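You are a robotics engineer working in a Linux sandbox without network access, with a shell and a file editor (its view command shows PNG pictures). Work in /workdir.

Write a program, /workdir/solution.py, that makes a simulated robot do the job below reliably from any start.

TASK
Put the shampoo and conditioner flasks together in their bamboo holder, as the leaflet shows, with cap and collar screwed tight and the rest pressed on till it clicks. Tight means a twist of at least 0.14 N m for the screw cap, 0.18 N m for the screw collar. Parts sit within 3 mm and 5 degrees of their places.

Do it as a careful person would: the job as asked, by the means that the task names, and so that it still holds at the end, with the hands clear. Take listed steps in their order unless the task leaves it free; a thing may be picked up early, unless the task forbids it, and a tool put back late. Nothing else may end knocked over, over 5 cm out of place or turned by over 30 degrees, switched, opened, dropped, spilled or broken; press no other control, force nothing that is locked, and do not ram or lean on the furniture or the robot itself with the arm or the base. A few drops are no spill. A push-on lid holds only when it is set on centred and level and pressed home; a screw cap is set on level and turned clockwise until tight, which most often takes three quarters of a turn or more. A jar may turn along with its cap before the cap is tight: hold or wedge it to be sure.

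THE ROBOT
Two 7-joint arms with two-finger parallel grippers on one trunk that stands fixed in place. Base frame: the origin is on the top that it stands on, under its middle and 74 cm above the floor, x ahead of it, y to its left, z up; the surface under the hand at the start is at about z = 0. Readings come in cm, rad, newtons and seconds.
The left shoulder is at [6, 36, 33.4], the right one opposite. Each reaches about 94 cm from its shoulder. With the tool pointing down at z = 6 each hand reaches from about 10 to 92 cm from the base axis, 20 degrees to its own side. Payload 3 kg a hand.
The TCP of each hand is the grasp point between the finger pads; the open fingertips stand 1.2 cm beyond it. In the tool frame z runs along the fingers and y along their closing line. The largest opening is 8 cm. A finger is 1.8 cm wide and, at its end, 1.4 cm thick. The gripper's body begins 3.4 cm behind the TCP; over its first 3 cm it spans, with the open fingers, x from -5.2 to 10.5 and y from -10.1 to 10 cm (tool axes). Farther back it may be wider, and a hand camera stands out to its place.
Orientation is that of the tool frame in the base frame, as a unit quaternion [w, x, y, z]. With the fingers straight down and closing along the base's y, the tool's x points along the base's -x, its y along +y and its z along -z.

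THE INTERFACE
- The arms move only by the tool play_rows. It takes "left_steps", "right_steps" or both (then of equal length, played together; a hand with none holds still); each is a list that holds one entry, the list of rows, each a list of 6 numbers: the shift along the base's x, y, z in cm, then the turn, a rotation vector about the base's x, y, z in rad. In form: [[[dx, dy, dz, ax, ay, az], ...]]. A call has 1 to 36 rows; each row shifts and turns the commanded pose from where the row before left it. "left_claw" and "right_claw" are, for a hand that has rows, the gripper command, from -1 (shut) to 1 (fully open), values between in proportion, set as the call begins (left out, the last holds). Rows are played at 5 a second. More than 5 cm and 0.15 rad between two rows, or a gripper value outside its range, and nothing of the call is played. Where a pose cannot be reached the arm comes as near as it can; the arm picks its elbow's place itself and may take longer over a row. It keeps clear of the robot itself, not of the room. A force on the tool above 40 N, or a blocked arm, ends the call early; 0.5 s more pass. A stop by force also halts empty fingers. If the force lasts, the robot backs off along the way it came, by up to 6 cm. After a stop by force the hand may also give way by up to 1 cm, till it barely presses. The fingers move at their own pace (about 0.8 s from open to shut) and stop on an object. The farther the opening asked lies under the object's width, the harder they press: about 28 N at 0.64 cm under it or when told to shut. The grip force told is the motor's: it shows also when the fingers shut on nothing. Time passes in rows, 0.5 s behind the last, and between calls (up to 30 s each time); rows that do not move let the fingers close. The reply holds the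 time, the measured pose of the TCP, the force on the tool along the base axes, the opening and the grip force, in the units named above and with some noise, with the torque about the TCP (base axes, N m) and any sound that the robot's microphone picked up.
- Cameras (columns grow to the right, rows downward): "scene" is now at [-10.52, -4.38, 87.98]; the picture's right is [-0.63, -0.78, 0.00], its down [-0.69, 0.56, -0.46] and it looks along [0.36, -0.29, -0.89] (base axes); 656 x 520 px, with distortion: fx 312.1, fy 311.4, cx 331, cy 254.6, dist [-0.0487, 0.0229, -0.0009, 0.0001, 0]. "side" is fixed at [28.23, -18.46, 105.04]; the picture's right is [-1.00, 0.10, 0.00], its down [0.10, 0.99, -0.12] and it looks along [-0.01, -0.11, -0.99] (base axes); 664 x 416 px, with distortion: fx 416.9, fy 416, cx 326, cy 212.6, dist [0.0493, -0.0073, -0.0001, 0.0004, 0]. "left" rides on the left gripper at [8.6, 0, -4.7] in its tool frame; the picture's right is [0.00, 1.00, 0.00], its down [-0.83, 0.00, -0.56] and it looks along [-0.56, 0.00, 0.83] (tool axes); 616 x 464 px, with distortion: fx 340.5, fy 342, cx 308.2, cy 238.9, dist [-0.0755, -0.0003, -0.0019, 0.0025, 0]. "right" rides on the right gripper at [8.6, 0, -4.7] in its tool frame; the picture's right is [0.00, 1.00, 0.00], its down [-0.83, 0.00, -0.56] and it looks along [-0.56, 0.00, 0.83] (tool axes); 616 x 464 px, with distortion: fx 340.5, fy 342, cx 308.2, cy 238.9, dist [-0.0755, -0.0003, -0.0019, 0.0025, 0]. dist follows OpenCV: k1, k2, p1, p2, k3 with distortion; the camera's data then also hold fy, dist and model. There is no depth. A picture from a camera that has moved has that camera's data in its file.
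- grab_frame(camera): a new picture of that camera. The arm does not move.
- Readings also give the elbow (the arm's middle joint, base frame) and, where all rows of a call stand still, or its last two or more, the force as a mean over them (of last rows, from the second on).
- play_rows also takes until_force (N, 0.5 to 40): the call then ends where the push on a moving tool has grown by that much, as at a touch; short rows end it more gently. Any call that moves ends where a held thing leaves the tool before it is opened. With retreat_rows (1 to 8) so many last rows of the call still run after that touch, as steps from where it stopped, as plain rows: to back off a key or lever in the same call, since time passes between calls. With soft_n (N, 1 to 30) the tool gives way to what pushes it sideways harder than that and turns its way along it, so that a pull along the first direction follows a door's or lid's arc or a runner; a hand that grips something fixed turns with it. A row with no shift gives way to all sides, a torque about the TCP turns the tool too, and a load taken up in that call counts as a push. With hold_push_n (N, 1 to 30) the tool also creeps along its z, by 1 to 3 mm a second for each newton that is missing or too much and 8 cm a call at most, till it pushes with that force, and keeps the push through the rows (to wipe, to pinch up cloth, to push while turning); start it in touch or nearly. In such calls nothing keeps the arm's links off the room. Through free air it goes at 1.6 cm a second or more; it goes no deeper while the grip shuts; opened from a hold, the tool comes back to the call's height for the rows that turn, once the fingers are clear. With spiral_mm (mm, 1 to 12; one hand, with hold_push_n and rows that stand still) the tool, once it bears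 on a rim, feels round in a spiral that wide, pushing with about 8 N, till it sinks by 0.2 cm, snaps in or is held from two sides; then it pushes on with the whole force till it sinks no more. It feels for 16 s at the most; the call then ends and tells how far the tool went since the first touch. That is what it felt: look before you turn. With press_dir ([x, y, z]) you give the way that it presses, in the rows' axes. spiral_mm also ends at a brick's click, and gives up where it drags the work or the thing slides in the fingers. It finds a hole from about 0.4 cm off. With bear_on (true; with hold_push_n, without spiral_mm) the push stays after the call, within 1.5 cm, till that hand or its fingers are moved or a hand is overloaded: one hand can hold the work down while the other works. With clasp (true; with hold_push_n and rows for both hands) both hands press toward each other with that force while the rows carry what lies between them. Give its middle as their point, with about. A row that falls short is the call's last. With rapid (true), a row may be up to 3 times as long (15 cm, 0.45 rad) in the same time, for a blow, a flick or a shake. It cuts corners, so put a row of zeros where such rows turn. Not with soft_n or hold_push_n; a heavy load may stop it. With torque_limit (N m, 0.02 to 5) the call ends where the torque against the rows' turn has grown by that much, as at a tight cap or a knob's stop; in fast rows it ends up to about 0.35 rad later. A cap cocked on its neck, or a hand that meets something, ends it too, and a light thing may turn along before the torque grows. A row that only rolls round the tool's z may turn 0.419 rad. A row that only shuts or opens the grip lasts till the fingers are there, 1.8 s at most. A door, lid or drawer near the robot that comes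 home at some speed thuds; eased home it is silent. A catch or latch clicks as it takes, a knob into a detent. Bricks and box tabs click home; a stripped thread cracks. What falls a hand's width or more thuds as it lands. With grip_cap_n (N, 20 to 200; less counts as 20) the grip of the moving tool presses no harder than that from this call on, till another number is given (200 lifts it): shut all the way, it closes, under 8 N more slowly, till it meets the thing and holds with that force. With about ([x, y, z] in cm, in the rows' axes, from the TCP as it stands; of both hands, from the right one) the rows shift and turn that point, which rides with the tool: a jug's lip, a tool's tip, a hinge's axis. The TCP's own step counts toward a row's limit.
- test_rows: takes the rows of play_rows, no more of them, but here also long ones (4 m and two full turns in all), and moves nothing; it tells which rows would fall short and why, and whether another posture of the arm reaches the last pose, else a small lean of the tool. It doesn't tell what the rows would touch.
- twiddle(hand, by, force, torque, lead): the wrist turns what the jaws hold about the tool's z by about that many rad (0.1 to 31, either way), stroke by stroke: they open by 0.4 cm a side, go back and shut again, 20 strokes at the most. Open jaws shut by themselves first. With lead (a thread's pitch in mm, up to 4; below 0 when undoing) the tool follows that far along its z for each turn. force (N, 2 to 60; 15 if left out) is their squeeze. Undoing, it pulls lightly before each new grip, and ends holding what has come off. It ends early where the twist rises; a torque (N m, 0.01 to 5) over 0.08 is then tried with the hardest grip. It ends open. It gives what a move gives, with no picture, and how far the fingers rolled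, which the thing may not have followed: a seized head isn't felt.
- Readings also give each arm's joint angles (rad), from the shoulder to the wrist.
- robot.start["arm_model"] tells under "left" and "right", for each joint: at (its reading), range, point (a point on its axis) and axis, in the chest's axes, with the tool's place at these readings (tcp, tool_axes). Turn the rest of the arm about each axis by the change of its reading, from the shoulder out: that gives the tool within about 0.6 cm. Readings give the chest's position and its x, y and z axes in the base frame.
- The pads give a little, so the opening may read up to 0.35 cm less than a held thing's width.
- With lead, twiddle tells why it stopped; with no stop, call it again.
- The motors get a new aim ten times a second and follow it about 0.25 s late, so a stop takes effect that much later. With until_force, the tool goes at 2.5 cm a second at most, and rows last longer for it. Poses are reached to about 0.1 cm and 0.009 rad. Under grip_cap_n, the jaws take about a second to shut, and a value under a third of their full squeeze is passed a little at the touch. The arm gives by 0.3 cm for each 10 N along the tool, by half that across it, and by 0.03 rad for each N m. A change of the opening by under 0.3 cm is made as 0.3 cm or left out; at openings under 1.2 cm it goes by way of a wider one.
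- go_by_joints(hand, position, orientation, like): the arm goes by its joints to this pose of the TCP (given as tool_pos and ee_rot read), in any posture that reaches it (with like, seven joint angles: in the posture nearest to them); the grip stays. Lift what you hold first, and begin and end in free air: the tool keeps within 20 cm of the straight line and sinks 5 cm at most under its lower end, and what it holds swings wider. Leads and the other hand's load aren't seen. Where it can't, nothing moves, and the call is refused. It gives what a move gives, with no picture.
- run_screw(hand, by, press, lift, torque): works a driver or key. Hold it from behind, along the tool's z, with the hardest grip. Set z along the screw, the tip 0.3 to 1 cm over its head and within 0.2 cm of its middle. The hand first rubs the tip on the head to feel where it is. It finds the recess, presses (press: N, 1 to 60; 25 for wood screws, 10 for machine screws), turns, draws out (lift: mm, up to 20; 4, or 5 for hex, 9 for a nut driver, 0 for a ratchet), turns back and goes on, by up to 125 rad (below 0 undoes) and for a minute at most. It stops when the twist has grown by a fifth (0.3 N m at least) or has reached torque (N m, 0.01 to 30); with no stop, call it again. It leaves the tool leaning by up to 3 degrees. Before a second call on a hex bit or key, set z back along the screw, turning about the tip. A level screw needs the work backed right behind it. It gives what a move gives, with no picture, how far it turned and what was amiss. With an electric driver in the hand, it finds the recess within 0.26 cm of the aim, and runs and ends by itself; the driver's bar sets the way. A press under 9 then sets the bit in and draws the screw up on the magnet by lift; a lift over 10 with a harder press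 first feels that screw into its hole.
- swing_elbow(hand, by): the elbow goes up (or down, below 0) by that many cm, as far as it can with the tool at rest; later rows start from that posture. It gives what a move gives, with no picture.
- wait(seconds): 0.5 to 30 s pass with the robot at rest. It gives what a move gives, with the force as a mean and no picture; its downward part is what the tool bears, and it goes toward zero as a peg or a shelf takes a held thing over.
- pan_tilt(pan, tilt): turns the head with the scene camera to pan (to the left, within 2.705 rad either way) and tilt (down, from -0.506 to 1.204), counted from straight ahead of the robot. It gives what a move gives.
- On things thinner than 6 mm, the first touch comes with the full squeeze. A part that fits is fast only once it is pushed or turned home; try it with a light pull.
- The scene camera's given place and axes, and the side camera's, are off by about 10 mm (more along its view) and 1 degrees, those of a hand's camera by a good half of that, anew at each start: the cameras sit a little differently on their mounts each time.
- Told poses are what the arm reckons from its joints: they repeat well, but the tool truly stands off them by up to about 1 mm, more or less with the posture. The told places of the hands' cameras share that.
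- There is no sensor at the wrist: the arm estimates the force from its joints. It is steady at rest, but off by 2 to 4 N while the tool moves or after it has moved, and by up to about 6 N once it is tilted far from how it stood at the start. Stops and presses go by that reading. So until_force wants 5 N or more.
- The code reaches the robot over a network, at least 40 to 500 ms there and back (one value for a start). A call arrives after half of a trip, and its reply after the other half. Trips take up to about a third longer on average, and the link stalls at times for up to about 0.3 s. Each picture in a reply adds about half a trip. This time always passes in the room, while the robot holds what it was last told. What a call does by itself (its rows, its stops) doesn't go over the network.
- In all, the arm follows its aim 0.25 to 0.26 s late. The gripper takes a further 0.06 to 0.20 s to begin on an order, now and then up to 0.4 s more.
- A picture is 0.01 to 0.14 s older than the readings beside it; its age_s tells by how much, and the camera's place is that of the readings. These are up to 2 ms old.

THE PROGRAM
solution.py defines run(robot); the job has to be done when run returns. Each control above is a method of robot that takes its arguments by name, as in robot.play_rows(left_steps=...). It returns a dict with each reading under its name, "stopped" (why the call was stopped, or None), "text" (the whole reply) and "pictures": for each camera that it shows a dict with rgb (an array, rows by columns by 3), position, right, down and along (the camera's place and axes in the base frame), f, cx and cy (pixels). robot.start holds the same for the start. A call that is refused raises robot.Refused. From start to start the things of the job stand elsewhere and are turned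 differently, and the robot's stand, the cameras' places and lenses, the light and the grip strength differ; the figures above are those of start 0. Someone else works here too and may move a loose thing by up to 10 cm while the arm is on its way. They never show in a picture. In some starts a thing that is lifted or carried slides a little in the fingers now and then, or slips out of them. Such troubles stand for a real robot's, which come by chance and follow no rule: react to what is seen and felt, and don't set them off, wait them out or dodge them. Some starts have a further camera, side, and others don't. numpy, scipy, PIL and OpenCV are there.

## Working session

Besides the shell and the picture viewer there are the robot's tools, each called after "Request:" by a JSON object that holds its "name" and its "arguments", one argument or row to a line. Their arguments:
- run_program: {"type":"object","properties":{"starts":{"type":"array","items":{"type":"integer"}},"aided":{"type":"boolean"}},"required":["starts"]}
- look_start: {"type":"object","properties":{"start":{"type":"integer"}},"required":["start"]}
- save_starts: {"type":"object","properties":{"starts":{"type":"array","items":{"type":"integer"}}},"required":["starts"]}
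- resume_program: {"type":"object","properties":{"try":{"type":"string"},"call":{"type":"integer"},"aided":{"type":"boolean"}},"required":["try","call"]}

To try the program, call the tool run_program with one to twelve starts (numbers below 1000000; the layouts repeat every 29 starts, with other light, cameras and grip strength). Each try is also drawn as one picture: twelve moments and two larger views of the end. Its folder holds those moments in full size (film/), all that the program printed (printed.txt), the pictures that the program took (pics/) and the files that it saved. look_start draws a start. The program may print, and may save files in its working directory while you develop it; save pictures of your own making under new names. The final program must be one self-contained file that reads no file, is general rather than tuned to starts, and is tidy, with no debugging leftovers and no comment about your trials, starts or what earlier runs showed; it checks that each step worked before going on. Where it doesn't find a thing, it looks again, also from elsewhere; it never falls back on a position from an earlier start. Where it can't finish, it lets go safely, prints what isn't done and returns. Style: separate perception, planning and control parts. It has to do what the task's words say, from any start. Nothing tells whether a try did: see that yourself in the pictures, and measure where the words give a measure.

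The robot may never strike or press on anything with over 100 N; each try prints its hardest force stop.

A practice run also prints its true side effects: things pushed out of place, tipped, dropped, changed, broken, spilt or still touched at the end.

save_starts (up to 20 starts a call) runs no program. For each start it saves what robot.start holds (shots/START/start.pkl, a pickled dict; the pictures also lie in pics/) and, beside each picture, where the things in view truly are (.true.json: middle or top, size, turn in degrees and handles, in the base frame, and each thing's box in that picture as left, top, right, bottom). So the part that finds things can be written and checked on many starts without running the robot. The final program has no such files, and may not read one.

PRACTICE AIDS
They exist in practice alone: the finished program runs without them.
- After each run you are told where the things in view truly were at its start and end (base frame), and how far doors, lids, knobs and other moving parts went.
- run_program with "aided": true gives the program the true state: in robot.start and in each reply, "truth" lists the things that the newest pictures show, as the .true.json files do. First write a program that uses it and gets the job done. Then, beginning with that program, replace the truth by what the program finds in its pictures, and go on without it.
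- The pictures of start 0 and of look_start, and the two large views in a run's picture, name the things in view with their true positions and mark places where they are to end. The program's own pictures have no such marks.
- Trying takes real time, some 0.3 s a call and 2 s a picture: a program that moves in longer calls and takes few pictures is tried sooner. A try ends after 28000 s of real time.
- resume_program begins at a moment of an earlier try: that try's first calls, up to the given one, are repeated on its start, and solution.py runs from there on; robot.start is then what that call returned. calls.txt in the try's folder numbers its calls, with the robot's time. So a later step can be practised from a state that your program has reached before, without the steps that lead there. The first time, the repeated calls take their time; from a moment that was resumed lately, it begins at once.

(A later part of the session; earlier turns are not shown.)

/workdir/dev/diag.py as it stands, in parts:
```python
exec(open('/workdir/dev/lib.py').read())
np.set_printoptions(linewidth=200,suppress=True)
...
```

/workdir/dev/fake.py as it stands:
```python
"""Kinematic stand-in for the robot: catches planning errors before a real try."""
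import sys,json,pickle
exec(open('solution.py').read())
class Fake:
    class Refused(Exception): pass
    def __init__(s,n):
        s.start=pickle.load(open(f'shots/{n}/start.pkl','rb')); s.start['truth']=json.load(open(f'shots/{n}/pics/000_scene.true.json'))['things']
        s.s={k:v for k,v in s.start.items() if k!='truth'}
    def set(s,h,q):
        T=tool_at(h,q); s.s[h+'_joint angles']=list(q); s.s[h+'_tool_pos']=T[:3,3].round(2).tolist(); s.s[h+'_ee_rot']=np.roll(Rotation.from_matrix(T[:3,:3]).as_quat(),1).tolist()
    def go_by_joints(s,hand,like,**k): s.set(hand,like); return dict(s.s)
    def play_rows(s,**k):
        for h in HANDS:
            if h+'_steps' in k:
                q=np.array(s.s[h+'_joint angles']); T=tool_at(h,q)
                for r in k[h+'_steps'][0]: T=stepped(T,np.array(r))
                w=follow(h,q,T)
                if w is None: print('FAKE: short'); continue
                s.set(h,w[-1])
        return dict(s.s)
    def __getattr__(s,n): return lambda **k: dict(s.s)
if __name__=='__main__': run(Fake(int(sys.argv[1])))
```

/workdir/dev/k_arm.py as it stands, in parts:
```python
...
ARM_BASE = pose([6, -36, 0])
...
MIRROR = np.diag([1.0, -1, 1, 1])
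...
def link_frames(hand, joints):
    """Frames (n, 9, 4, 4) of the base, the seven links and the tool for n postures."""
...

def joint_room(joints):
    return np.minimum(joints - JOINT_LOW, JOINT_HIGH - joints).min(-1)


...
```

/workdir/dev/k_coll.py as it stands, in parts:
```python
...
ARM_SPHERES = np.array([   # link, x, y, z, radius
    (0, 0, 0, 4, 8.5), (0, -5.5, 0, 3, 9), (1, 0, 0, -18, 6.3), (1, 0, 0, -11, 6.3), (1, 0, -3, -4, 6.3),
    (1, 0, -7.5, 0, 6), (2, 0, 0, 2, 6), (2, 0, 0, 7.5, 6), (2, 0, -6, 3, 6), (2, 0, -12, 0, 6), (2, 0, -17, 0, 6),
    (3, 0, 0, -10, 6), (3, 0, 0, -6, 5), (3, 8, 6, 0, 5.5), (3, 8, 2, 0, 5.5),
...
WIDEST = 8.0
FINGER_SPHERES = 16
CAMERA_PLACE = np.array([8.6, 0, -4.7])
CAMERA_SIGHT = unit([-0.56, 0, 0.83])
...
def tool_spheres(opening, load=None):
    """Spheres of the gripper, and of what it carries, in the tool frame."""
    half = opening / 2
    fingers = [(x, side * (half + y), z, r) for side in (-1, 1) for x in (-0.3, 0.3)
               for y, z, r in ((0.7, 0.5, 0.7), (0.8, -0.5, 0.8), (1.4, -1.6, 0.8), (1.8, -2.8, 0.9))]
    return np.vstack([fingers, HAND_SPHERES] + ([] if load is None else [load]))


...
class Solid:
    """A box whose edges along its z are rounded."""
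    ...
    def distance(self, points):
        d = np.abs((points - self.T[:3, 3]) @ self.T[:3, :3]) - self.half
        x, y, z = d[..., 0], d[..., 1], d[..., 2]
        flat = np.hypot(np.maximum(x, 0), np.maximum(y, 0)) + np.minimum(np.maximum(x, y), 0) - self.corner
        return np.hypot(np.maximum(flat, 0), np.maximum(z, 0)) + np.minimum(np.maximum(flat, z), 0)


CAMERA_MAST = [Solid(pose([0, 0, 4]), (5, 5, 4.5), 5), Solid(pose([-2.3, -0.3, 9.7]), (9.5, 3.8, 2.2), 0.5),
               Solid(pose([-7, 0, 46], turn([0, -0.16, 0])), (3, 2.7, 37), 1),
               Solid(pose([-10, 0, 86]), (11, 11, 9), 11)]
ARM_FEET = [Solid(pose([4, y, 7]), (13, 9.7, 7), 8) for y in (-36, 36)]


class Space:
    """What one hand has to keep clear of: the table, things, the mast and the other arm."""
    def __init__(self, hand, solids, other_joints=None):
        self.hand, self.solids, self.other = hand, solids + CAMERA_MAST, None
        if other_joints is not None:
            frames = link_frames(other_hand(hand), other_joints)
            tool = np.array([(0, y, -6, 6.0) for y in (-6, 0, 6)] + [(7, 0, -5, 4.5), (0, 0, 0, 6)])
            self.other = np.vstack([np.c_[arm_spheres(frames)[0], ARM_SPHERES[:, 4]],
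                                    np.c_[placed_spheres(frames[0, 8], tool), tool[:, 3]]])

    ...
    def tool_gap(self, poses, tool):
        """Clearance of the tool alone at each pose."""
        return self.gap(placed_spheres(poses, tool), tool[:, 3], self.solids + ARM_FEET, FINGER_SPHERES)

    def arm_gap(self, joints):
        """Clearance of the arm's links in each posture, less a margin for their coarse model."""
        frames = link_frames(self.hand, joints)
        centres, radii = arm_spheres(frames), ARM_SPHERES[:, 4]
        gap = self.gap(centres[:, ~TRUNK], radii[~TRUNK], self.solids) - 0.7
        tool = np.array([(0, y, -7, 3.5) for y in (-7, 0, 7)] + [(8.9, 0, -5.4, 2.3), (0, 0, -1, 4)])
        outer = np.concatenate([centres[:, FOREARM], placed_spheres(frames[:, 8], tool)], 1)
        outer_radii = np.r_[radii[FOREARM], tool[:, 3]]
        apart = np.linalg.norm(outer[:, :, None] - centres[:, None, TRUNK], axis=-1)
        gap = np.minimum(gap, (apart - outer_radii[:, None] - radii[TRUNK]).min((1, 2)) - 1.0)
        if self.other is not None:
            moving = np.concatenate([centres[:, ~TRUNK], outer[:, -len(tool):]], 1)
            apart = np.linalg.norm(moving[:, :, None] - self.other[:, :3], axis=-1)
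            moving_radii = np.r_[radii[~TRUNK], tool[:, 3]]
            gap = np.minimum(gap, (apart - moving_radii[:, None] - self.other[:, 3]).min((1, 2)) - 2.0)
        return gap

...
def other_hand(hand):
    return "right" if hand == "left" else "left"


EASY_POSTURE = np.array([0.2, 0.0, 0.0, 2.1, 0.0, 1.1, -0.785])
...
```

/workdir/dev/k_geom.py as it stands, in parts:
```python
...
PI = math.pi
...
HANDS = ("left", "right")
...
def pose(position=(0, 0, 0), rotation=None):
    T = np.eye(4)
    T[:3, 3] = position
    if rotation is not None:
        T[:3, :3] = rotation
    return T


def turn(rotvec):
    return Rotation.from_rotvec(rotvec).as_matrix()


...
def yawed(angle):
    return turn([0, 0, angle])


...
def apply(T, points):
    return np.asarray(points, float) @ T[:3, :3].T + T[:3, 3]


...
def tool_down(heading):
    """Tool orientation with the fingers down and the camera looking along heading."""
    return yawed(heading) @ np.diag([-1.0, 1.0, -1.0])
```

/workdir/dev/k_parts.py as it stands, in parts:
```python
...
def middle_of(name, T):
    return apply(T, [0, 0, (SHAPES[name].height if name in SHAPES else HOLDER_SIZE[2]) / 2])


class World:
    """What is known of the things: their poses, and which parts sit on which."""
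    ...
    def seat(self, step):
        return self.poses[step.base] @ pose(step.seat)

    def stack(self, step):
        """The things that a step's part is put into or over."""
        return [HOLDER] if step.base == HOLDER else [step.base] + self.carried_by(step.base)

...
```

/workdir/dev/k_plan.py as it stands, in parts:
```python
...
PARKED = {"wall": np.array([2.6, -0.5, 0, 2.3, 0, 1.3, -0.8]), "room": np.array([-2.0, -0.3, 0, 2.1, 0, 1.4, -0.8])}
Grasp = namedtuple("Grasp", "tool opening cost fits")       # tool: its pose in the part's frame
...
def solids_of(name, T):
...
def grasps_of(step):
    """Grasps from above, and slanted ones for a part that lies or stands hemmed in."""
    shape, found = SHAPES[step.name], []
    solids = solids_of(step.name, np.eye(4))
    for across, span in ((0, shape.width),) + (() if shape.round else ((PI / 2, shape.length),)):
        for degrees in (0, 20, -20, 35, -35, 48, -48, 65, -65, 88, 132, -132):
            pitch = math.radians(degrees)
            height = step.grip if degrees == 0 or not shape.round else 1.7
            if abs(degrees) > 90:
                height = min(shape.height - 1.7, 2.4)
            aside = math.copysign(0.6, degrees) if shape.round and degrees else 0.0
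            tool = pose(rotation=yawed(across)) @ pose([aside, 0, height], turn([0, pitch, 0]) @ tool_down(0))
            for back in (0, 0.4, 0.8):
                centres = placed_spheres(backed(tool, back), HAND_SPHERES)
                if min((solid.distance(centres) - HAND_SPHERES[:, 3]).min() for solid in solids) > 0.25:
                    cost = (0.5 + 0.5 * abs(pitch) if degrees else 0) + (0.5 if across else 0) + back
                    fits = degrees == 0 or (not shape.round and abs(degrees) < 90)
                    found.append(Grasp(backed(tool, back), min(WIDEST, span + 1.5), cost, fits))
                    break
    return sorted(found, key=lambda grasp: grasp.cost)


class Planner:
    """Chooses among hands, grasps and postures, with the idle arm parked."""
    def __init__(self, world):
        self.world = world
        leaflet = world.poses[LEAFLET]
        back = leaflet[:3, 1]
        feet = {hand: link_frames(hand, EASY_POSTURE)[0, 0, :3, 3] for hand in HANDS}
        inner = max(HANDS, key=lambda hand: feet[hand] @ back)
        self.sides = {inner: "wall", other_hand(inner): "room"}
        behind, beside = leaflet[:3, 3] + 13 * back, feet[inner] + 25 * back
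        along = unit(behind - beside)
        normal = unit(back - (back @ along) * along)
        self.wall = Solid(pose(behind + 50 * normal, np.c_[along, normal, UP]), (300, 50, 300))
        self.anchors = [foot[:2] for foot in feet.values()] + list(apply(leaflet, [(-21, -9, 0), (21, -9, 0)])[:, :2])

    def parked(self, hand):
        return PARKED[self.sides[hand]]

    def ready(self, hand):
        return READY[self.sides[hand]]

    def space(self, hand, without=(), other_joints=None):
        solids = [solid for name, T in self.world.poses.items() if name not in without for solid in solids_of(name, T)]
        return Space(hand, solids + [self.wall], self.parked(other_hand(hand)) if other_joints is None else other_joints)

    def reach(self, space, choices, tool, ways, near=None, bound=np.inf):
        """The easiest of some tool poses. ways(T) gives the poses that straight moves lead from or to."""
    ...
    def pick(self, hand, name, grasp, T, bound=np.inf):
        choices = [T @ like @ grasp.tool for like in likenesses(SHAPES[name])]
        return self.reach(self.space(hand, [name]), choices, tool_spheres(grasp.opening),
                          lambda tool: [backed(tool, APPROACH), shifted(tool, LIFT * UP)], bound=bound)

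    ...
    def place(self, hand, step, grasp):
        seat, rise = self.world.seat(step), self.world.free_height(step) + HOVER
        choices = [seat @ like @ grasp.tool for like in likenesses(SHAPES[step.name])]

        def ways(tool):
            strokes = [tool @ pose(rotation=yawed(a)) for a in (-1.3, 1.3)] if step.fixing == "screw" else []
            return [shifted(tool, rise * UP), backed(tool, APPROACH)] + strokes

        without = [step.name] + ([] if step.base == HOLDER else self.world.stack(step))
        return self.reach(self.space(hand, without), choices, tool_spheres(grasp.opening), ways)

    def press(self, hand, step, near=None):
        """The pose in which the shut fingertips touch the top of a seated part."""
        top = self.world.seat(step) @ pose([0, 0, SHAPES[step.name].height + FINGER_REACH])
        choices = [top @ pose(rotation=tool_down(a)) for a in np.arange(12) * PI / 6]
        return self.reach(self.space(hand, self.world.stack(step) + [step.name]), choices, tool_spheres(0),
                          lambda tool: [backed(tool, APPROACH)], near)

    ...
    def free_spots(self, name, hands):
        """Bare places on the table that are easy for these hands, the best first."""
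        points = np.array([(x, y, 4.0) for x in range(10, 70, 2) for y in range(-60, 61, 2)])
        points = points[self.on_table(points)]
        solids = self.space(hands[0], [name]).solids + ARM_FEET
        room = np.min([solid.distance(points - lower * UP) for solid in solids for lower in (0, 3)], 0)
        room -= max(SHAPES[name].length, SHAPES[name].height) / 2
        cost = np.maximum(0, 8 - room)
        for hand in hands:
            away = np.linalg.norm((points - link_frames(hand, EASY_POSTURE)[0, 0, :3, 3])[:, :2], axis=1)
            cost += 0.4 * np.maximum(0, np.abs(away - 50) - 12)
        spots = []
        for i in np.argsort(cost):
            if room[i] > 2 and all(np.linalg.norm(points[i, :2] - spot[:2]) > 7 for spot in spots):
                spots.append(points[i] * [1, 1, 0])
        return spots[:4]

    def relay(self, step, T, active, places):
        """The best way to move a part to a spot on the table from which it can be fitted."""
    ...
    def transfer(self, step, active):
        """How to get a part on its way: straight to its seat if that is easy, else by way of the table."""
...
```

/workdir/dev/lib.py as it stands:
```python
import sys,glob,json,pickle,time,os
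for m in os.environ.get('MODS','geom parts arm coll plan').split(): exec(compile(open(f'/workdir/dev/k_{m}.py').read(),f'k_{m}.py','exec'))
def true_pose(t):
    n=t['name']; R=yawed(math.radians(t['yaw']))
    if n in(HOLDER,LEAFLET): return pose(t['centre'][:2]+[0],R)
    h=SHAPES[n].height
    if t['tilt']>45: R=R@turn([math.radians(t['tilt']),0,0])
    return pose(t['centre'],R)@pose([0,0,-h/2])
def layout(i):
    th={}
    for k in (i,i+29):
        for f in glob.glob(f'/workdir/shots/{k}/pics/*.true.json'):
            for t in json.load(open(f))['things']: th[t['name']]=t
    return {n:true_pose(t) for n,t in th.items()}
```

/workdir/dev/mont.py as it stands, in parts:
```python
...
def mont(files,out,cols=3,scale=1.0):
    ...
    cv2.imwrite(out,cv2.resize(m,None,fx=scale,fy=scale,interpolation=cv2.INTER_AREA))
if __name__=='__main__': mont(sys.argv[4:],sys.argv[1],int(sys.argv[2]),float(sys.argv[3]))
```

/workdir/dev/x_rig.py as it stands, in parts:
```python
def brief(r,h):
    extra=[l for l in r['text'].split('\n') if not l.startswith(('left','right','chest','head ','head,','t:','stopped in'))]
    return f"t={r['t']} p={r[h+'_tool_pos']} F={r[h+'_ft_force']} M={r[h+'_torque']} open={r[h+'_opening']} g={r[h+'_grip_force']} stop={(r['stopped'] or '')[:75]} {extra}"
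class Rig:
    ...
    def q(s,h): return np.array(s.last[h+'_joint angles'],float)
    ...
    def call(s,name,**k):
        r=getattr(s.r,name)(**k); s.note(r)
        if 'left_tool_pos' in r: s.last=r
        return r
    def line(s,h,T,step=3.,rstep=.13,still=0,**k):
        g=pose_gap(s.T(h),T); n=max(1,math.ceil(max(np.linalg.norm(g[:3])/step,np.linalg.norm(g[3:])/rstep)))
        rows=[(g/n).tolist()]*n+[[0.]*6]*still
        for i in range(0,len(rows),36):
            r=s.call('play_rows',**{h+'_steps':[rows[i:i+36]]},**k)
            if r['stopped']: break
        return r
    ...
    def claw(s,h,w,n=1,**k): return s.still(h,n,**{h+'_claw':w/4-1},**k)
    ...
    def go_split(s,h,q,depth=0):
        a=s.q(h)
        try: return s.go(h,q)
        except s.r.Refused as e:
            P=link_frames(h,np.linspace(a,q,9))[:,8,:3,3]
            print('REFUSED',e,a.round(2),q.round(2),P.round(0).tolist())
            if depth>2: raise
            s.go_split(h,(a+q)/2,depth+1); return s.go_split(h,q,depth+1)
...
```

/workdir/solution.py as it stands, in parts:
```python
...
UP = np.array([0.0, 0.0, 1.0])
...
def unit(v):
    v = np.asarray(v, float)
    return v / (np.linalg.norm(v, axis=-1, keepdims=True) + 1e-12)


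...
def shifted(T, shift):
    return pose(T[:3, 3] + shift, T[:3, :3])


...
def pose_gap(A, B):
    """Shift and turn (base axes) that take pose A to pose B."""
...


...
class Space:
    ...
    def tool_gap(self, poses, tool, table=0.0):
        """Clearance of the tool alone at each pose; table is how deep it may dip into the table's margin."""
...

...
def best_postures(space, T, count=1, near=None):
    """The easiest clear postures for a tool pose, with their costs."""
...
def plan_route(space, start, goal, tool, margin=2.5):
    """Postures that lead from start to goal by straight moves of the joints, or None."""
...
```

View /tmp/m1.png

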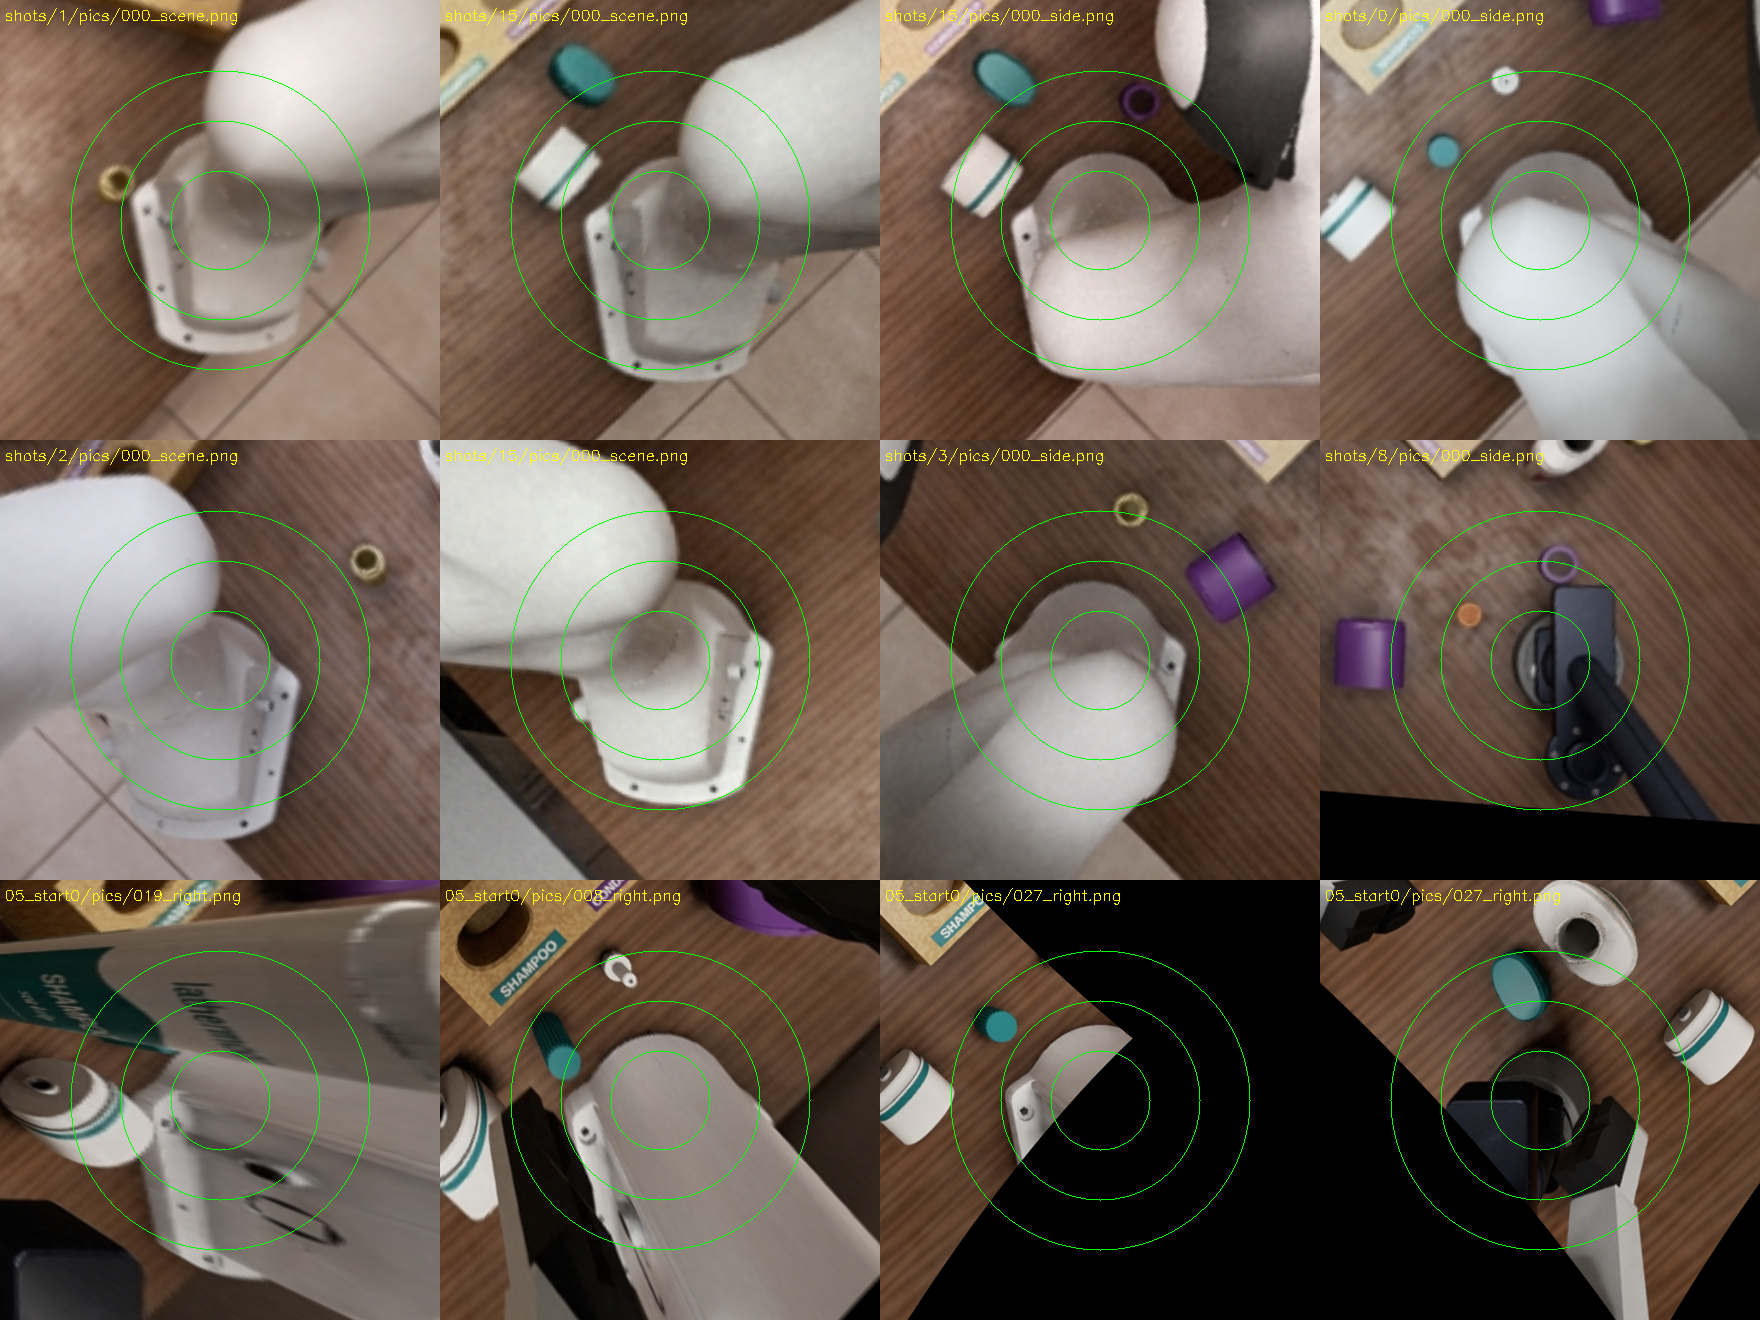

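```bash
cd /workdir; python3 - <<'E'
s=open('dev/k_coll.py').read()
s=s.replace('''    (0, 0, 0, 4, 8.5), (0, -5.5, 0, 3, 9), (1, 0, 0, -18, 6.3), (1, 0, 0, -11, 6.3), (1, 0, -3, -4, 6.3),
''','''    (1, 0, 0, -18, 5.9), (1, 0, 0, -14, 5.9), (1, 0, -1, -9.5, 6), (1, 0, -3, -4, 6.3),
''')
s=s.replace('''ARM_FEET = [Solid(pose([4, y, 7]), (13, 9.7, 7), 8) for y in (-36, 36)]
''','''ARM_FEET = [Solid(pose([x, y, half[2]]), half, corner) for y in (-36, 36) for x, half, corner in (
    (6, (7.3, 7.3, 3.5), 7.3), (6, (6.4, 6.4, 7), 6.4), (-0.8, (8.7, 9.6, 0.9), 2), (-0.8, (6.8, 7.6, 5), 2))]
''')
s=s.replace("solids + CAMERA_MAST, None","solids + CAMERA_MAST + ARM_FEET, None").replace("self.solids + ARM_FEET, FINGER_SPHERES","self.solids, FINGER_SPHERES")
s=s.replace("self.other[:, 3]).min((1, 2)) - 2.0)","self.other[:, 3]).min((1, 2)) - 0.7)")
s=s.replace('''        tool = np.array([(0, y, -7, 3.5) for y in (-7, 0, 7)] + [(8.9, 0, -5.4, 2.3), (0, 0, -1, 4)])
''','''        tool = np.array([(0, y, -7, 3.5) for y in (-7, -3.5, 0, 3.5, 7)] + [(8.9, 0, -5.4, 2.3), (0, 0, -1, 3)])
''')
open('dev/k_coll.py','w').write(s)
s=open('dev/k_plan.py').read()
s=s.replace('''    def parked(self, hand):
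        return PARKED[self.sides[hand]]
''','''    def parked(self, hand, work=None):
        """An idle arm's posture; its back is turned to work that comes near its foot."""
        joints = PARKED[self.sides[hand]].copy()
        if work is not None and self.sides[hand] == "room":
            x, y = (work - foot_of(hand))[:2]
            if math.hypot(x, y) < 27:
                joints[0] = np.clip(math.atan2(y if hand == "right" else -y, x) - PI, -2.7, -1.2)
        return joints
''')
s=s.replace('''    def space(self, hand, without=(), other_joints=None):
        solids = [solid for name, T in self.world.poses.items() if name not in without for solid in solids_of(name, T)]
        return Space(hand, solids + [self.wall], self.parked(other_hand(hand)) if other_joints is None else other_joints)
''','''    def solids(self, without=()):
        things = [solid for name, T in self.world.poses.items() if name not in without for solid in solids_of(name, T)]
        return things + [self.wall]

    def space(self, hand, without=(), work=None):
        return Space(hand, self.solids(without), self.parked(other_hand(hand), work))
''')
s=s.replace("self.reach(self.space(hand, [name]), choices, tool_spheres(grasp.opening),\n                          lambda tool: [backed","self.reach(self.space(hand, [name], T[:3, 3]), choices, tool_spheres(grasp.opening),\n                          lambda tool: [backed")
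s=s.replace("self.reach(self.space(hand, without), choices","self.reach(self.space(hand, without, seat[:3, 3]), choices")
s=s.replace("self.space(hand, self.world.stack(step) + [step.name]), choices","self.space(hand, self.world.stack(step) + [step.name], top[:3, 3]), choices")
s=s.replace("link_frames(hand, EASY_POSTURE)[0, 0, :3, 3]","foot_of(hand)").replace("self.space(hands[0], [name]).solids + ARM_FEET","self.space(hands[0], [name]).solids")
s=s.replace('''    return sorted(found, key=lambda grasp: grasp.cost)''','''    if not shape.round and shape.height < WIDEST - 1.2:
        for side in (-1, 1):
            for lean in (0, 0.35, -0.35, 0.6, -0.6):
                endwise = pose([0, 1.3, shape.height / 2], turn([-PI / 2, 0, 0]) @ yawed(PI / 2 * (1 - side)))
                tool = endwise @ pose(rotation=turn([0, lean, 0]) @ tool_down(0))
                found.append(Grasp(tool, min(WIDEST, shape.height + 1.5), 3 + abs(lean), False))
    return sorted(found, key=lambda grasp: grasp.cost)''')
open('dev/k_plan.py','w').write(s)
s=open('dev/k_arm.py').read()
s=s.replace('''def joint_room(''','''def foot_of(hand):
    return (MIRROR @ ARM_BASE if hand == "left" else ARM_BASE)[:3, 3]


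def joint_room(''')
open('dev/k_arm.py','w').write(s)
E
cat > dev/feas.py <<'E'
exec(open('/workdir/dev/lib.py').read())
for i in map(int,sys.argv[1:]):
    w=World()
    for n,T in layout(i).items(): w.put(n,T)
    P=Planner(w); active=[h for h in HANDS if P.sides[h]=='wall'][0]; out=[]; t0=time.time(); sw=rel=0
    for j,st in enumerate(STEPS):
        for k in range(3):
            tr=P.transfer(st,active)
            if tr is None: out.append(f'{i}:{j}NONE'); break
            sw+=tr.hand!=active; active=tr.hand; a=math.degrees(math.atan2(tr.grasp.tool[2,0],-tr.grasp.tool[2,2]))
            if tr.cost>7 or (j<2 and abs(a)>1): out.append(f"{j}:{P.sides[tr.hand][0].upper()}{a:.0f}{'e' if tr.grasp.cost>=3 else ''}{'>' if tr.spot is not None else ''}({tr.cost:.1f})")
            if tr.spot is None: break
            w.put(st.name,tr.spot); rel+=1
        w.put(st.name,w.seat(st)); w.bases[st.name]=st.base
    print(i,f'{time.time()-t0:.0f}s sw{sw} rel{rel}',' '.join(out),flush=True)
E
cat > dev/feas.sh <<'E'
export OMP_NUM_THREADS=1; (python3 dev/feas.py $(seq 0 14) > /tmp/f1.txt 2>&1 &  python3 dev/feas.py $(seq 15 28) > /tmp/f2.txt 2>&1; wait); cat /tmp/f1.txt /tmp/f2.txt
E
bash dev/feas.sh
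```

```text
0 16s sw2 rel3 1:W-20(2.9) 8:W-20e>(8.9)
1 14s sw4 rel3 0:W-20(1.0) 1:R48(2.6) 7:R132>(7.5)
2 24s sw3 rel1 0:R48(2.6) 1:R48(4.2) 2:3NONE 2:5NONE 2:6NONE
3 11s sw7 rel1 0:R48(2.6) 7:R34e>(9.3) 3:8NONE
4 9s sw1 rel1 0:W-20(1.7) 1:W20(2.0)
5 10s sw6 rel2 1:R65(3.7) 8:R132>(8.4)
6 16s sw6 rel2 7:W34e>(8.8)
7 18s sw6 rel3 0:W-35(1.3) 7:W49e>(8.0)
8 11s sw3 rel2 1:W20(1.3) 8:6NONE 8:8NONE
9 24s sw4 rel4 1:W-35(2.0) 9:4NONE 7:W29e>(7.4)
10 16s sw6 rel4 0:W20(1.1) 1:R48(2.8) 7:W65>(7.9)
11 31s sw3 rel1 0:W-48(1.8) 1:R88(3.4) 11:2NONE 11:4NONE 11:5NONE 7:R-48(7.2)
12 13s sw5 rel2 1:W20(1.1) 7:W9e>(8.7)
13 7s sw1 rel1 0:W-20(1.7) 1:W35(2.2) 8:R34e>(7.8) 13:9NONE
14 9s sw4 rel2 1:W-20(1.5) 7:W88>(9.7)
15 11s sw2 rel2 0:W20(0.9) 15:7NONE 15:9NONE
16 8s sw8 rel1 0:W-20(1.4) 1:R35(2.2) 3:R35>(7.1)
17 12s sw4 rel2 8:W29e>(9.2)
18 9s sw3 rel0 1:W20(1.9) 18:7NONE
19 9s sw2 rel2 7:W9e>(7.8)
20 9s sw4 rel1 0:W-20(1.2) 1:W35(1.6) 8:W0e>(8.9)
21 18s sw3 rel3 0:W20(1.3) 1:W20(1.3)
22 4s sw5 rel0 1:W20(3.2)
23 7s sw6 rel1 1:W-20(2.9) 7:R88>(8.2)
24 9s sw4 rel1 
25 16s sw6 rel3 1:R48(2.4) 7:W49e>(10.2)
26 6s sw1 rel1 26:7NONE
27 12s sw7 rel2 1:W35(2.6)
28 11s sw3 rel2 28:0NONE 1:W20(1.3)
```

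```bash
cd /workdir; cat > dev/draw.py <<'E'
exec(open('/workdir/dev/lib.py').read())
sys.path.insert(0,'/workdir/dev'); from mont import mont
def draw(P,name,R=24,s=9,title=''):
    c=middle_of(name,P.world.poses[name]); X,Y=np.meshgrid(c[0]+np.arange(R,-R,-1/s),c[1]+np.arange(R,-R,-1/s),indexing='ij')
    im=np.full(X.shape+(3,),255,np.uint8); sp=P.space('left',[name])
    for z in (0.5,2,4,6,9.5,14,20):
        pts=np.stack([X,Y,0*X+z],-1)
        im[np.min([so.distance(pts) for so in sp.solids],0)<0]=220-z*9
    pts=np.stack([X,Y,0*X+c[2]],-1); im[np.min([so.distance(pts) for so in solids_of(name,P.world.poses[name])],0)<0]=(0,0,255)
    t=apply(P.world.poses[name],[0,0,SHAPES[name].height]); cv2.circle(im,(int((c[1]+R-t[1])*s),int((c[0]+R-t[0])*s)),4,(255,0,0),-1)
    cv2.putText(im,title,(4,20),0,.6,(0,120,0),2); cv2.rectangle(im,(0,0),im.shape[:2],0); return im
if __name__=='__main__':
  ims=[]
  for arg in sys.argv[1:]:
    i,k=map(int,arg.split(':')); w=World()
    for n,T in layout(i).items(): w.put(n,T)
    P=Planner(w); st=STEPS[k]; early=P.relay(st,w.poses[st.name],'left',{}) if k>1 and 0 else [h[0] for h in HANDS if any(P.pick(h,st.name,g,w.poses[st.name]) for g in grasps_of(st))]
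    for s_ in STEPS[:k]: w.put(s_.name,w.seat(s_)); w.bases[s_.name]=s_.base
    ims.append(draw(P,st.name,title=f'{arg} {st.name} early={early}'))
  mont(ims,'/tmp/m1.png',4,1)
E
python3 dev/draw.py 3:8 8:6 8:8 9:4 13:9 15:7 15:9 18:7 26:7 28:0 2:3 11:2
```

```text
(no output)
```

View /tmp/m1.png

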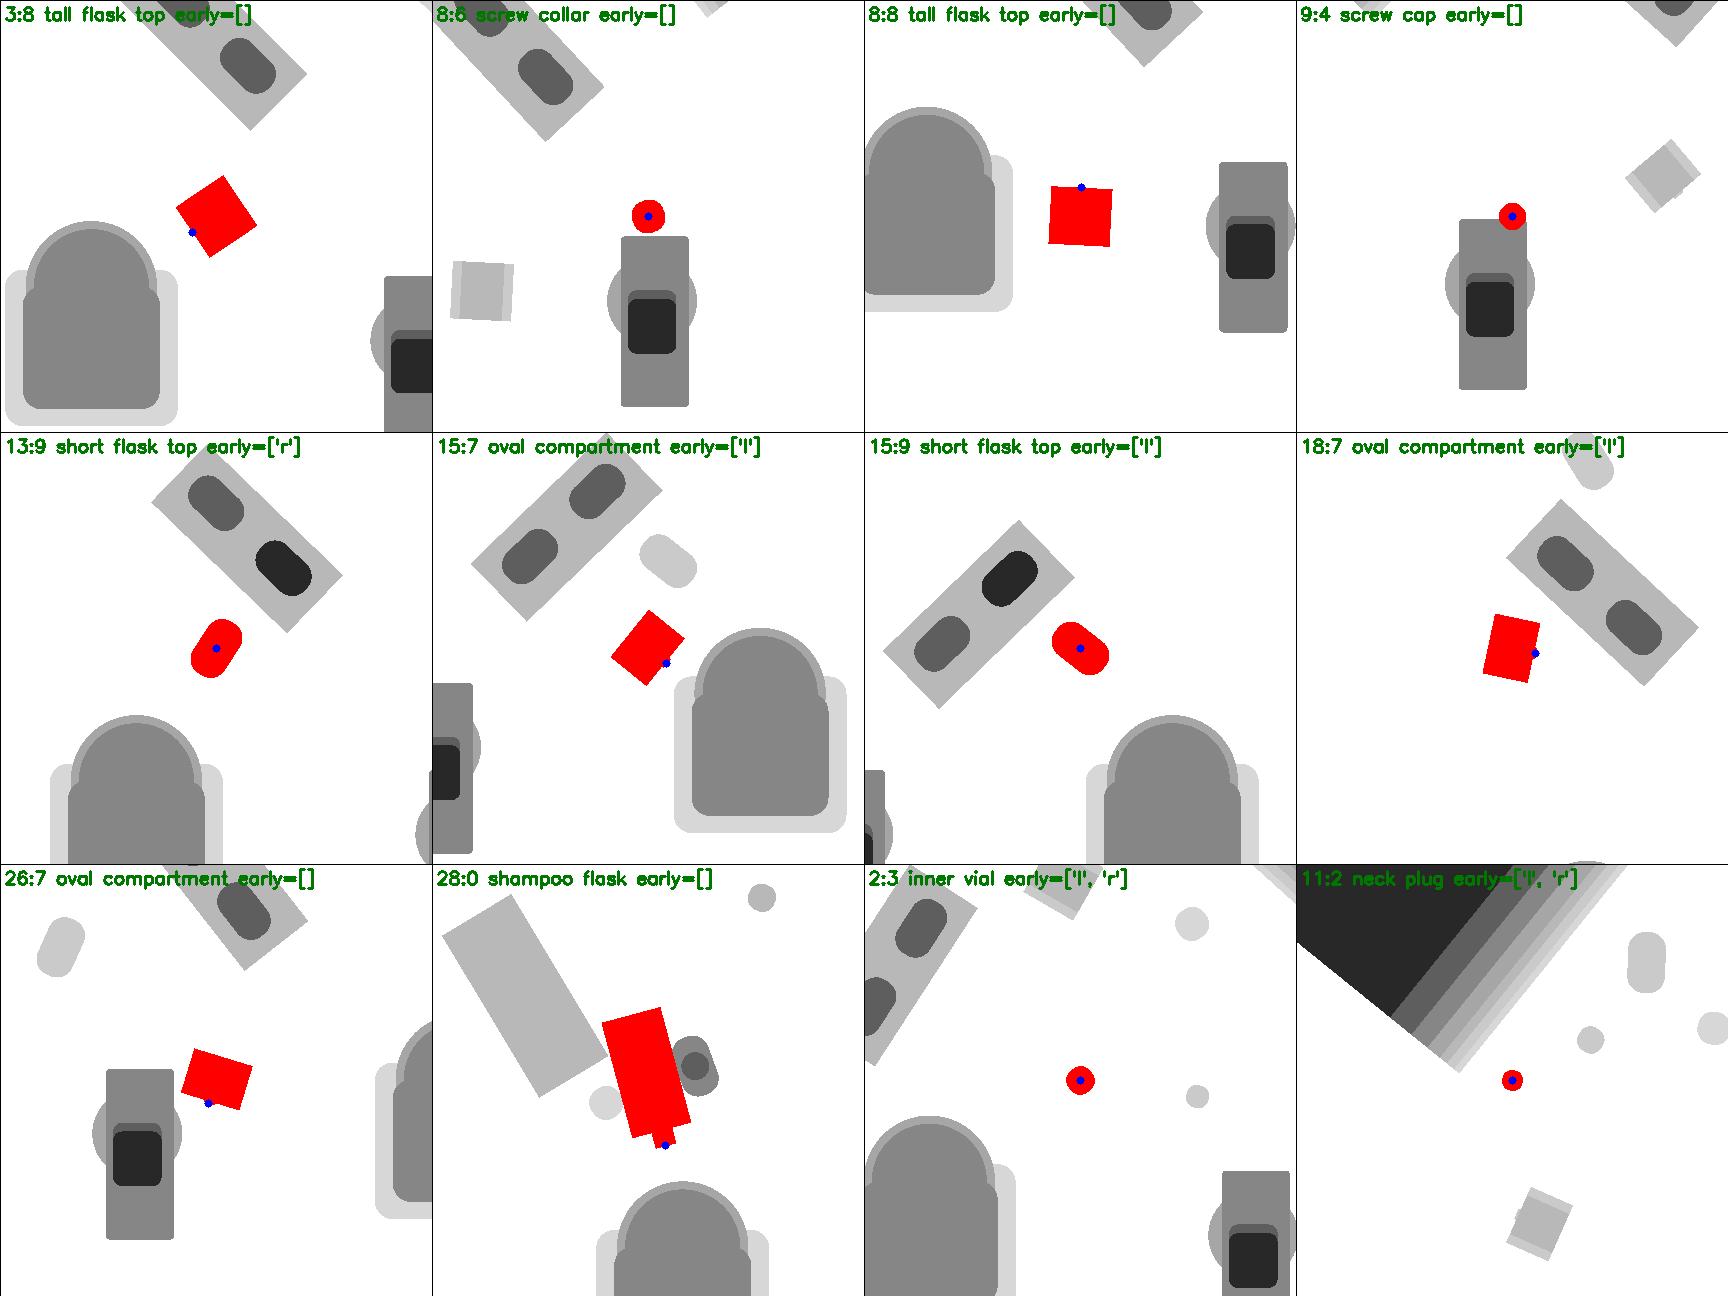

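```bash
cd /workdir; cat > dev/x_geo.py <<'E'

def cam_pose(eye,target,roll):
    z=unit(np.array(target,float)-eye); a=np.cross(UP,z) if abs(z[2])<.99 else np.array([0,1.,0]); r=turn(z*roll)@unit(a)
    C=np.c_[r,np.cross(z,r),z]; M=np.c_[[0,1,0],np.cross(CAMERA_SIGHT,[0,1,0]),CAMERA_SIGHT]; R=C@M.T
    return pose(np.array(eye)-R@CAMERA_PLACE,R)
def run(robot):
    g=Rig(robot); w=World()
    for c in ('scene','side'): g.call('grab_frame',camera=c)
    for n,t in g.truth.items():
        R=yawed(math.radians(t['yaw']))
        w.put(n,pose(t['centre'][:2]+[0],R) if n in(HOLDER,LEAFLET) else pose(t['centre'],R@turn([math.radians(t['tilt']),0,0]))@pose([0,0,-SHAPES[n].height/2]))
    P=Planner(w); tool=tool_spheres(8)
    def travel(h,q):
        route=plan_route(Space(h,P.solids(),g.q(other_hand(h))),g.q(h),q,tool)
        if route is None: print('no route'); return False
        for x in route: r=g.go_split(h,x)
        if r['stopped']: print(brief(r,h))
        return True
    def look(h,eye,target):
        sp=Space(h,P.solids(),g.q(other_hand(h))); o=[(c,q) for roll in np.arange(12)*PI/6 for T in [cam_pose(np.array(eye,float),target,roll)] if sp.tool_gap(T[None],tool)[0]>1.5 for c,q in best_postures(sp,T,1,g.q(h))]
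        if not o: print('no view',eye); return
        if travel(h,min(o,key=lambda e:e[0])[1]): g.call('grab_frame',camera=h); print('view',eye,g.last['t'])
    for h in HANDS: g.line(h,shifted(g.T(h),[0,0,10]))
    travel('right',P.ready('right'))
    TL=pose([36,8,42],tool_down(PI/2)); travel('left',best_postures(Space('left',P.solids(),g.q('right')),TL)[0][1]); print('LEFT',g.T('left').round(3).tolist())
    for eye in ([36,-22,48],[18,-8,46],[18,-10,34],[40,-16,32]): look('right',eye,[36,6,47])
    travel('right',P.ready('right')); travel('left',P.ready('left')); travel('left',P.parked('left',np.array([1,19,0])))
    for eye in ([28,0,22],[14,-20,20],[4,-20,14],[14,0,32],[22,14,26],[22,-12,12]): look('right',eye,[4,0,7])
    def probe(tag,T):
        r=g.call('test_rows',right_steps=[[pose_gap(g.T('right'),T).tolist()]]); sp=Space('right',[],g.q('left'))
        print(tag,'mygap',sp.tool_gap(T[None],tool_spheres(5)).round(1),r['text'][:260].replace('\n',' | '))
    T=pose([22,0,16],tool_down(0)); travel('right',best_postures(Space('right',P.solids(),g.q('left')),T)[0][1]); g.claw('right',5)
    for x in (14,12,10,8,5): probe(f'down x={x}',pose([x,0,2.5],tool_down(0)))
    for x in (12,10,8): probe(f'p45 x={x}',pose([x,0,2.5],turn([0,.8,0])@tool_down(0)))
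    for y in (16,20,22,24,26,28): probe(f'foot y={y}',pose([12,y,3],tool_down(PI/2)))
E
cat dev/k_{geom,parts,arm,coll,plan}.py dev/x_rig.py dev/x_geo.py > solution.py; python3 - <<'E'
s=open('/workdir/dev/fake.py').read()
s=s.replace("s.s={k:v for k,v in s.start.items() if k!='truth'}","s.s={k:v for k,v in s.start.items() if k!='truth'}")
open('/workdir/dev/fake.py','w').write(s)
E
python3 dev/fake.py 8 | cut -c1-100 | head -14
```

```text
Traceback (most recent call last):
  File "/workdir/dev/fake.py", line 22, in <module>
    if __name__=='__main__': run(Fake(int(sys.argv[1])))
                             ~~~^^^^^^^^^^^^^^^^^^^^^^^^
  File "<string>", line 875, in run
IndexError: list index out of range
```

```bash
cd /workdir; sed -i 's/pose(\[36,8,42\]/pose([42,24,42]/; s/(\[36,-22,48\],\[18,-8,46\],\[18,-10,34\],\[40,-16,32\]): look(.right.,eye,\[36,6,47\])/([42,-4,48],[20,16,46],[26,6,36],[42,2,34]): look("right",eye,[42,22,47])/' dev/x_geo.py; cat dev/k_{geom,parts,arm,coll,plan}.py dev/x_rig.py dev/x_geo.py > solution.py; sed -i "s/s.s={k:v for k,v in s.start.items() if k!='truth'}/s.s={k:v for k,v in s.start.items() if k!='truth'}; s.s['text']=''/" dev/fake.py; python3 dev/fake.py 8 | cut -c1-100 | head -24
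```

```text
LEFT [[0.0, -1.0, -0.0, 42.0], [-1.0, -0.0, -0.0, 24.0], [0.0, 0.0, -1.0, 42.0], [0.0, 0.0, 0.0, 1.0
view [42, -4, 48] 0.0
view [20, 16, 46] 0.0
view [26, 6, 36] 0.0
view [42, 2, 34] 0.0
view [28, 0, 22] 0.0
no route
no route
view [14, 0, 32] 0.0
view [22, 14, 26] 0.0
no view [22, -12, 12]
down x=14 mygap [-2.7] 
down x=12 mygap [-2.9] 
down x=10 mygap [-3.2] 
down x=8 mygap [-3.2] 
down x=5 mygap [-4.6] 
p45 x=12 mygap [0.3] 
p45 x=10 mygap [-1.4] 
p45 x=8 mygap [-1.6] 
foot y=16 mygap [3.8] 
foot y=20 mygap [3.8] 
foot y=22 mygap [2.6] 
foot y=24 mygap [1.] 
foot y=26 mygap [-0.5] 
```

```bash
cd /workdir; sed -i 's/pose(\[x,0,2.5\],tool_down(0)))/pose([x,0,2.5],tool_down(PI)))/; s/T=pose(\[22,0,16\],tool_down(0))/T=pose([20,0,26],tool_down(PI*.6))/; s/\[14,-20,20\],\[4,-20,14\]/[12,18,16],[4,17,18]/; s/\[22,-12,12\]/[26,6,22]/' dev/x_geo.py; cat dev/k_{geom,parts,arm,coll,plan}.py dev/x_rig.py dev/x_geo.py > solution.py;  python3 dev/fake.py 8 | cut -c1-100 | head -16
```

```text
LEFT [[0.0, -1.0, -0.0, 42.0], [-1.0, -0.0, -0.0, 24.0], [0.0, 0.0, -1.0, 42.0], [0.0, 0.0, 0.0, 1.0
view [42, -4, 48] 0.0
view [20, 16, 46] 0.0
view [26, 6, 36] 0.0
view [42, 2, 34] 0.0
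view [28, 0, 22] 0.0
view [12, 18, 16] 0.0
view [4, 17, 18] 0.0
view [14, 0, 32] 0.0
view [22, 14, 26] 0.0
view [26, 6, 22] 0.0
down x=14 mygap [1.4] 
down x=12 mygap [-0.6] 
down x=10 mygap [-2.6] 
down x=8 mygap [-2.9] 
down x=5 mygap [-4.6] 
```

Request:
{"name": "run_program", "arguments": {
  "starts": [8],
  "aided": true
}}

```text
start 8: the program ran to its end; ended at 75 s after 54 calls; force stops 0; side effects: none; picture: runs/011_start8/film.png
truly, at the start (base frame, cm): flask holder middle [28.4, 15.7, 2.1], turned -137.0 degrees; shampoo flask middle [23.6, 30.2, 7.6], turned 145.0 degrees; conditioner flask middle [19.7, 1.3, 7.6], turned -56.0 degrees; inner vial middle [22.3, -7.1, 2.4], turned 117.0 degrees; neck plug middle [4.6, 9.2, 0.9], turned -133.0 degrees; screw cap middle [55.9, 36.6, 1.2], turned -135.0 degrees; oval compartment middle [35.8, 33.9, 2.1], turned 82.0 degrees; short flask top middle [47.7, 29.0, 1.2], turned 83.0 degrees; nozzle insert middle [38.0, 12.0, 1.0], turned -120.0 degrees; screw collar middle [9.4, 0.4, 0.9], turned -160.0 degrees; tall flask top middle [1.1, 18.9, 2.1], turned 87.0 degrees; leaflet middle [55.0, -0.5, 13.3], turned -142.0 degrees
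truly, at the end (base frame, cm): flask holder middle [28.4, 15.7, 2.1], turned -137.0 degrees; shampoo flask middle [23.6, 30.2, 7.6], turned 145.0 degrees; conditioner flask middle [19.7, 1.3, 7.6], turned -56.0 degrees; inner vial middle [22.3, -7.1, 2.4], turned 117.0 degrees; neck plug middle [4.6, 9.2, 0.9], turned -133.0 degrees; screw cap middle [55.9, 36.6, 1.2], turned -135.0 degrees; oval compartment middle [35.8, 33.9, 2.1], turned 82.0 degrees; short flask top middle [47.7, 29.0, 1.2], turned 83.0 degrees; nozzle insert middle [38.0, 12.0, 1.0], turned -120.0 degrees; screw collar middle [9.4, 0.4, 0.9], turned -160.0 degrees; tall flask top middle [1.1, 18.9, 2.1], turned 87.0 degrees; leaflet middle [55.0, -0.5, 13.3], turned -142.0 degrees
4, 48] 13.0
view [20, 16, 46] 18.9
view [26, 6, 36] 22.7
REFUSED it found no way there; nothing moved [ 0.22 -0.35  1.18  2.43 -1.75  1.1   1.53] [ 1.2   0.07  0.03  2.54 -2.37  1.88  1.55] [[28.0, 14.0, 42.0], [30.0, 12.0, 43.0], [32.0, 11.0, 44.0], [34.0, 10.0, 45.0], [35.0, 9.0, 45.0], [37.0, 9.0, 44.0], [38.0, 8.0, 43.0], [38.0, 8.0, 43.0], [38.0, 8.0, 42.0]]
REFUSED it found no way there; nothing moved [ 1.16  0.07  0.07  2.54 -2.37  1.88  1.54] [ 1.48  0.68 -0.61  1.99 -2.31  1.99  1.34] [[38.0, 8.0, 42.0], [41.0, 8.0, 41.0], [44.0, 8.0, 40.0], [46.0, 8.0, 40.0], [48.0, 8.0, 39.0], [50.0, 8.0, 39.0], [52.0, 8.0, 40.0], [53.0, 9.0, 41.0], [54.0, 9.0, 42.0]]
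view [42, 2, 34] 32.4
view [28, 0, 22] 47.9
view [12, 18, 16] 51.3
view [4, 17, 18] 55.9
view [14, 0, 32] 61.2
view [22, 14, 26] 64.8
view [26, 6, 22] 67.0
down x=14 mygap [1.4] every row is in reach
down x=12 mygap [-0.6] every row is in reach
down x=10 mygap [-2.6] every row is in reach
down x=8 mygap [-2.9] right hand would fall short: row 1 (row 1: the arm would meet the robot's body; short by 1.3 cm and 0.07 rad; no clear posture reaches the last pose from here; it does with the tool turned by [-0.192, 0.192, 0.0] rad about the base axes)
down x=5 mygap [-4.6] right hand would fall short: row 1 (row 1: the arm would meet the robot's body; short by 4.1 cm and 0.192 rad; no clear posture reaches the last pose from here)
p45 x=12 mygap [0.3] every row is in reach
p45 x=10 mygap [-1.4] every row is in reach
p45 x=8 mygap [-1.6] every row is in reach
foot y=16 mygap [3.8] every row is in reach
foot y=20 mygap [3.8] every row is in reach
foot y=22 mygap [2.6] right hand would fall short: row 1 (row 1: the arm would meet the robot's body; short by 0.9 cm and 0.0 rad; no clear posture reaches the last pose from here; it does with the tool turned by [0.192, 0.192, 0.0] rad about the base axes)
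foot y=24 mygap [1.] right hand would fall short: row 1 (row 1: the arm would meet the robot's body; short by 3.4 cm and 0.035 rad; no clear posture reaches the last pose from here; it does with the tool turned by [0.367, 0.367, 0.0] rad about the base axes)
foot y=26 mygap [-0.5] right hand would fall short: row 1 (row 1: the arm would meet the other arm; short by 5.6 cm and 0.052 rad; no clear posture reaches the last pose from here)
foot y=28 mygap [-2.1] right hand would fall short: row 1 (row 1: the arm would meet the other arm; short by 8.1 cm and 0.07 rad; no clear posture reaches the last pose from here)
```

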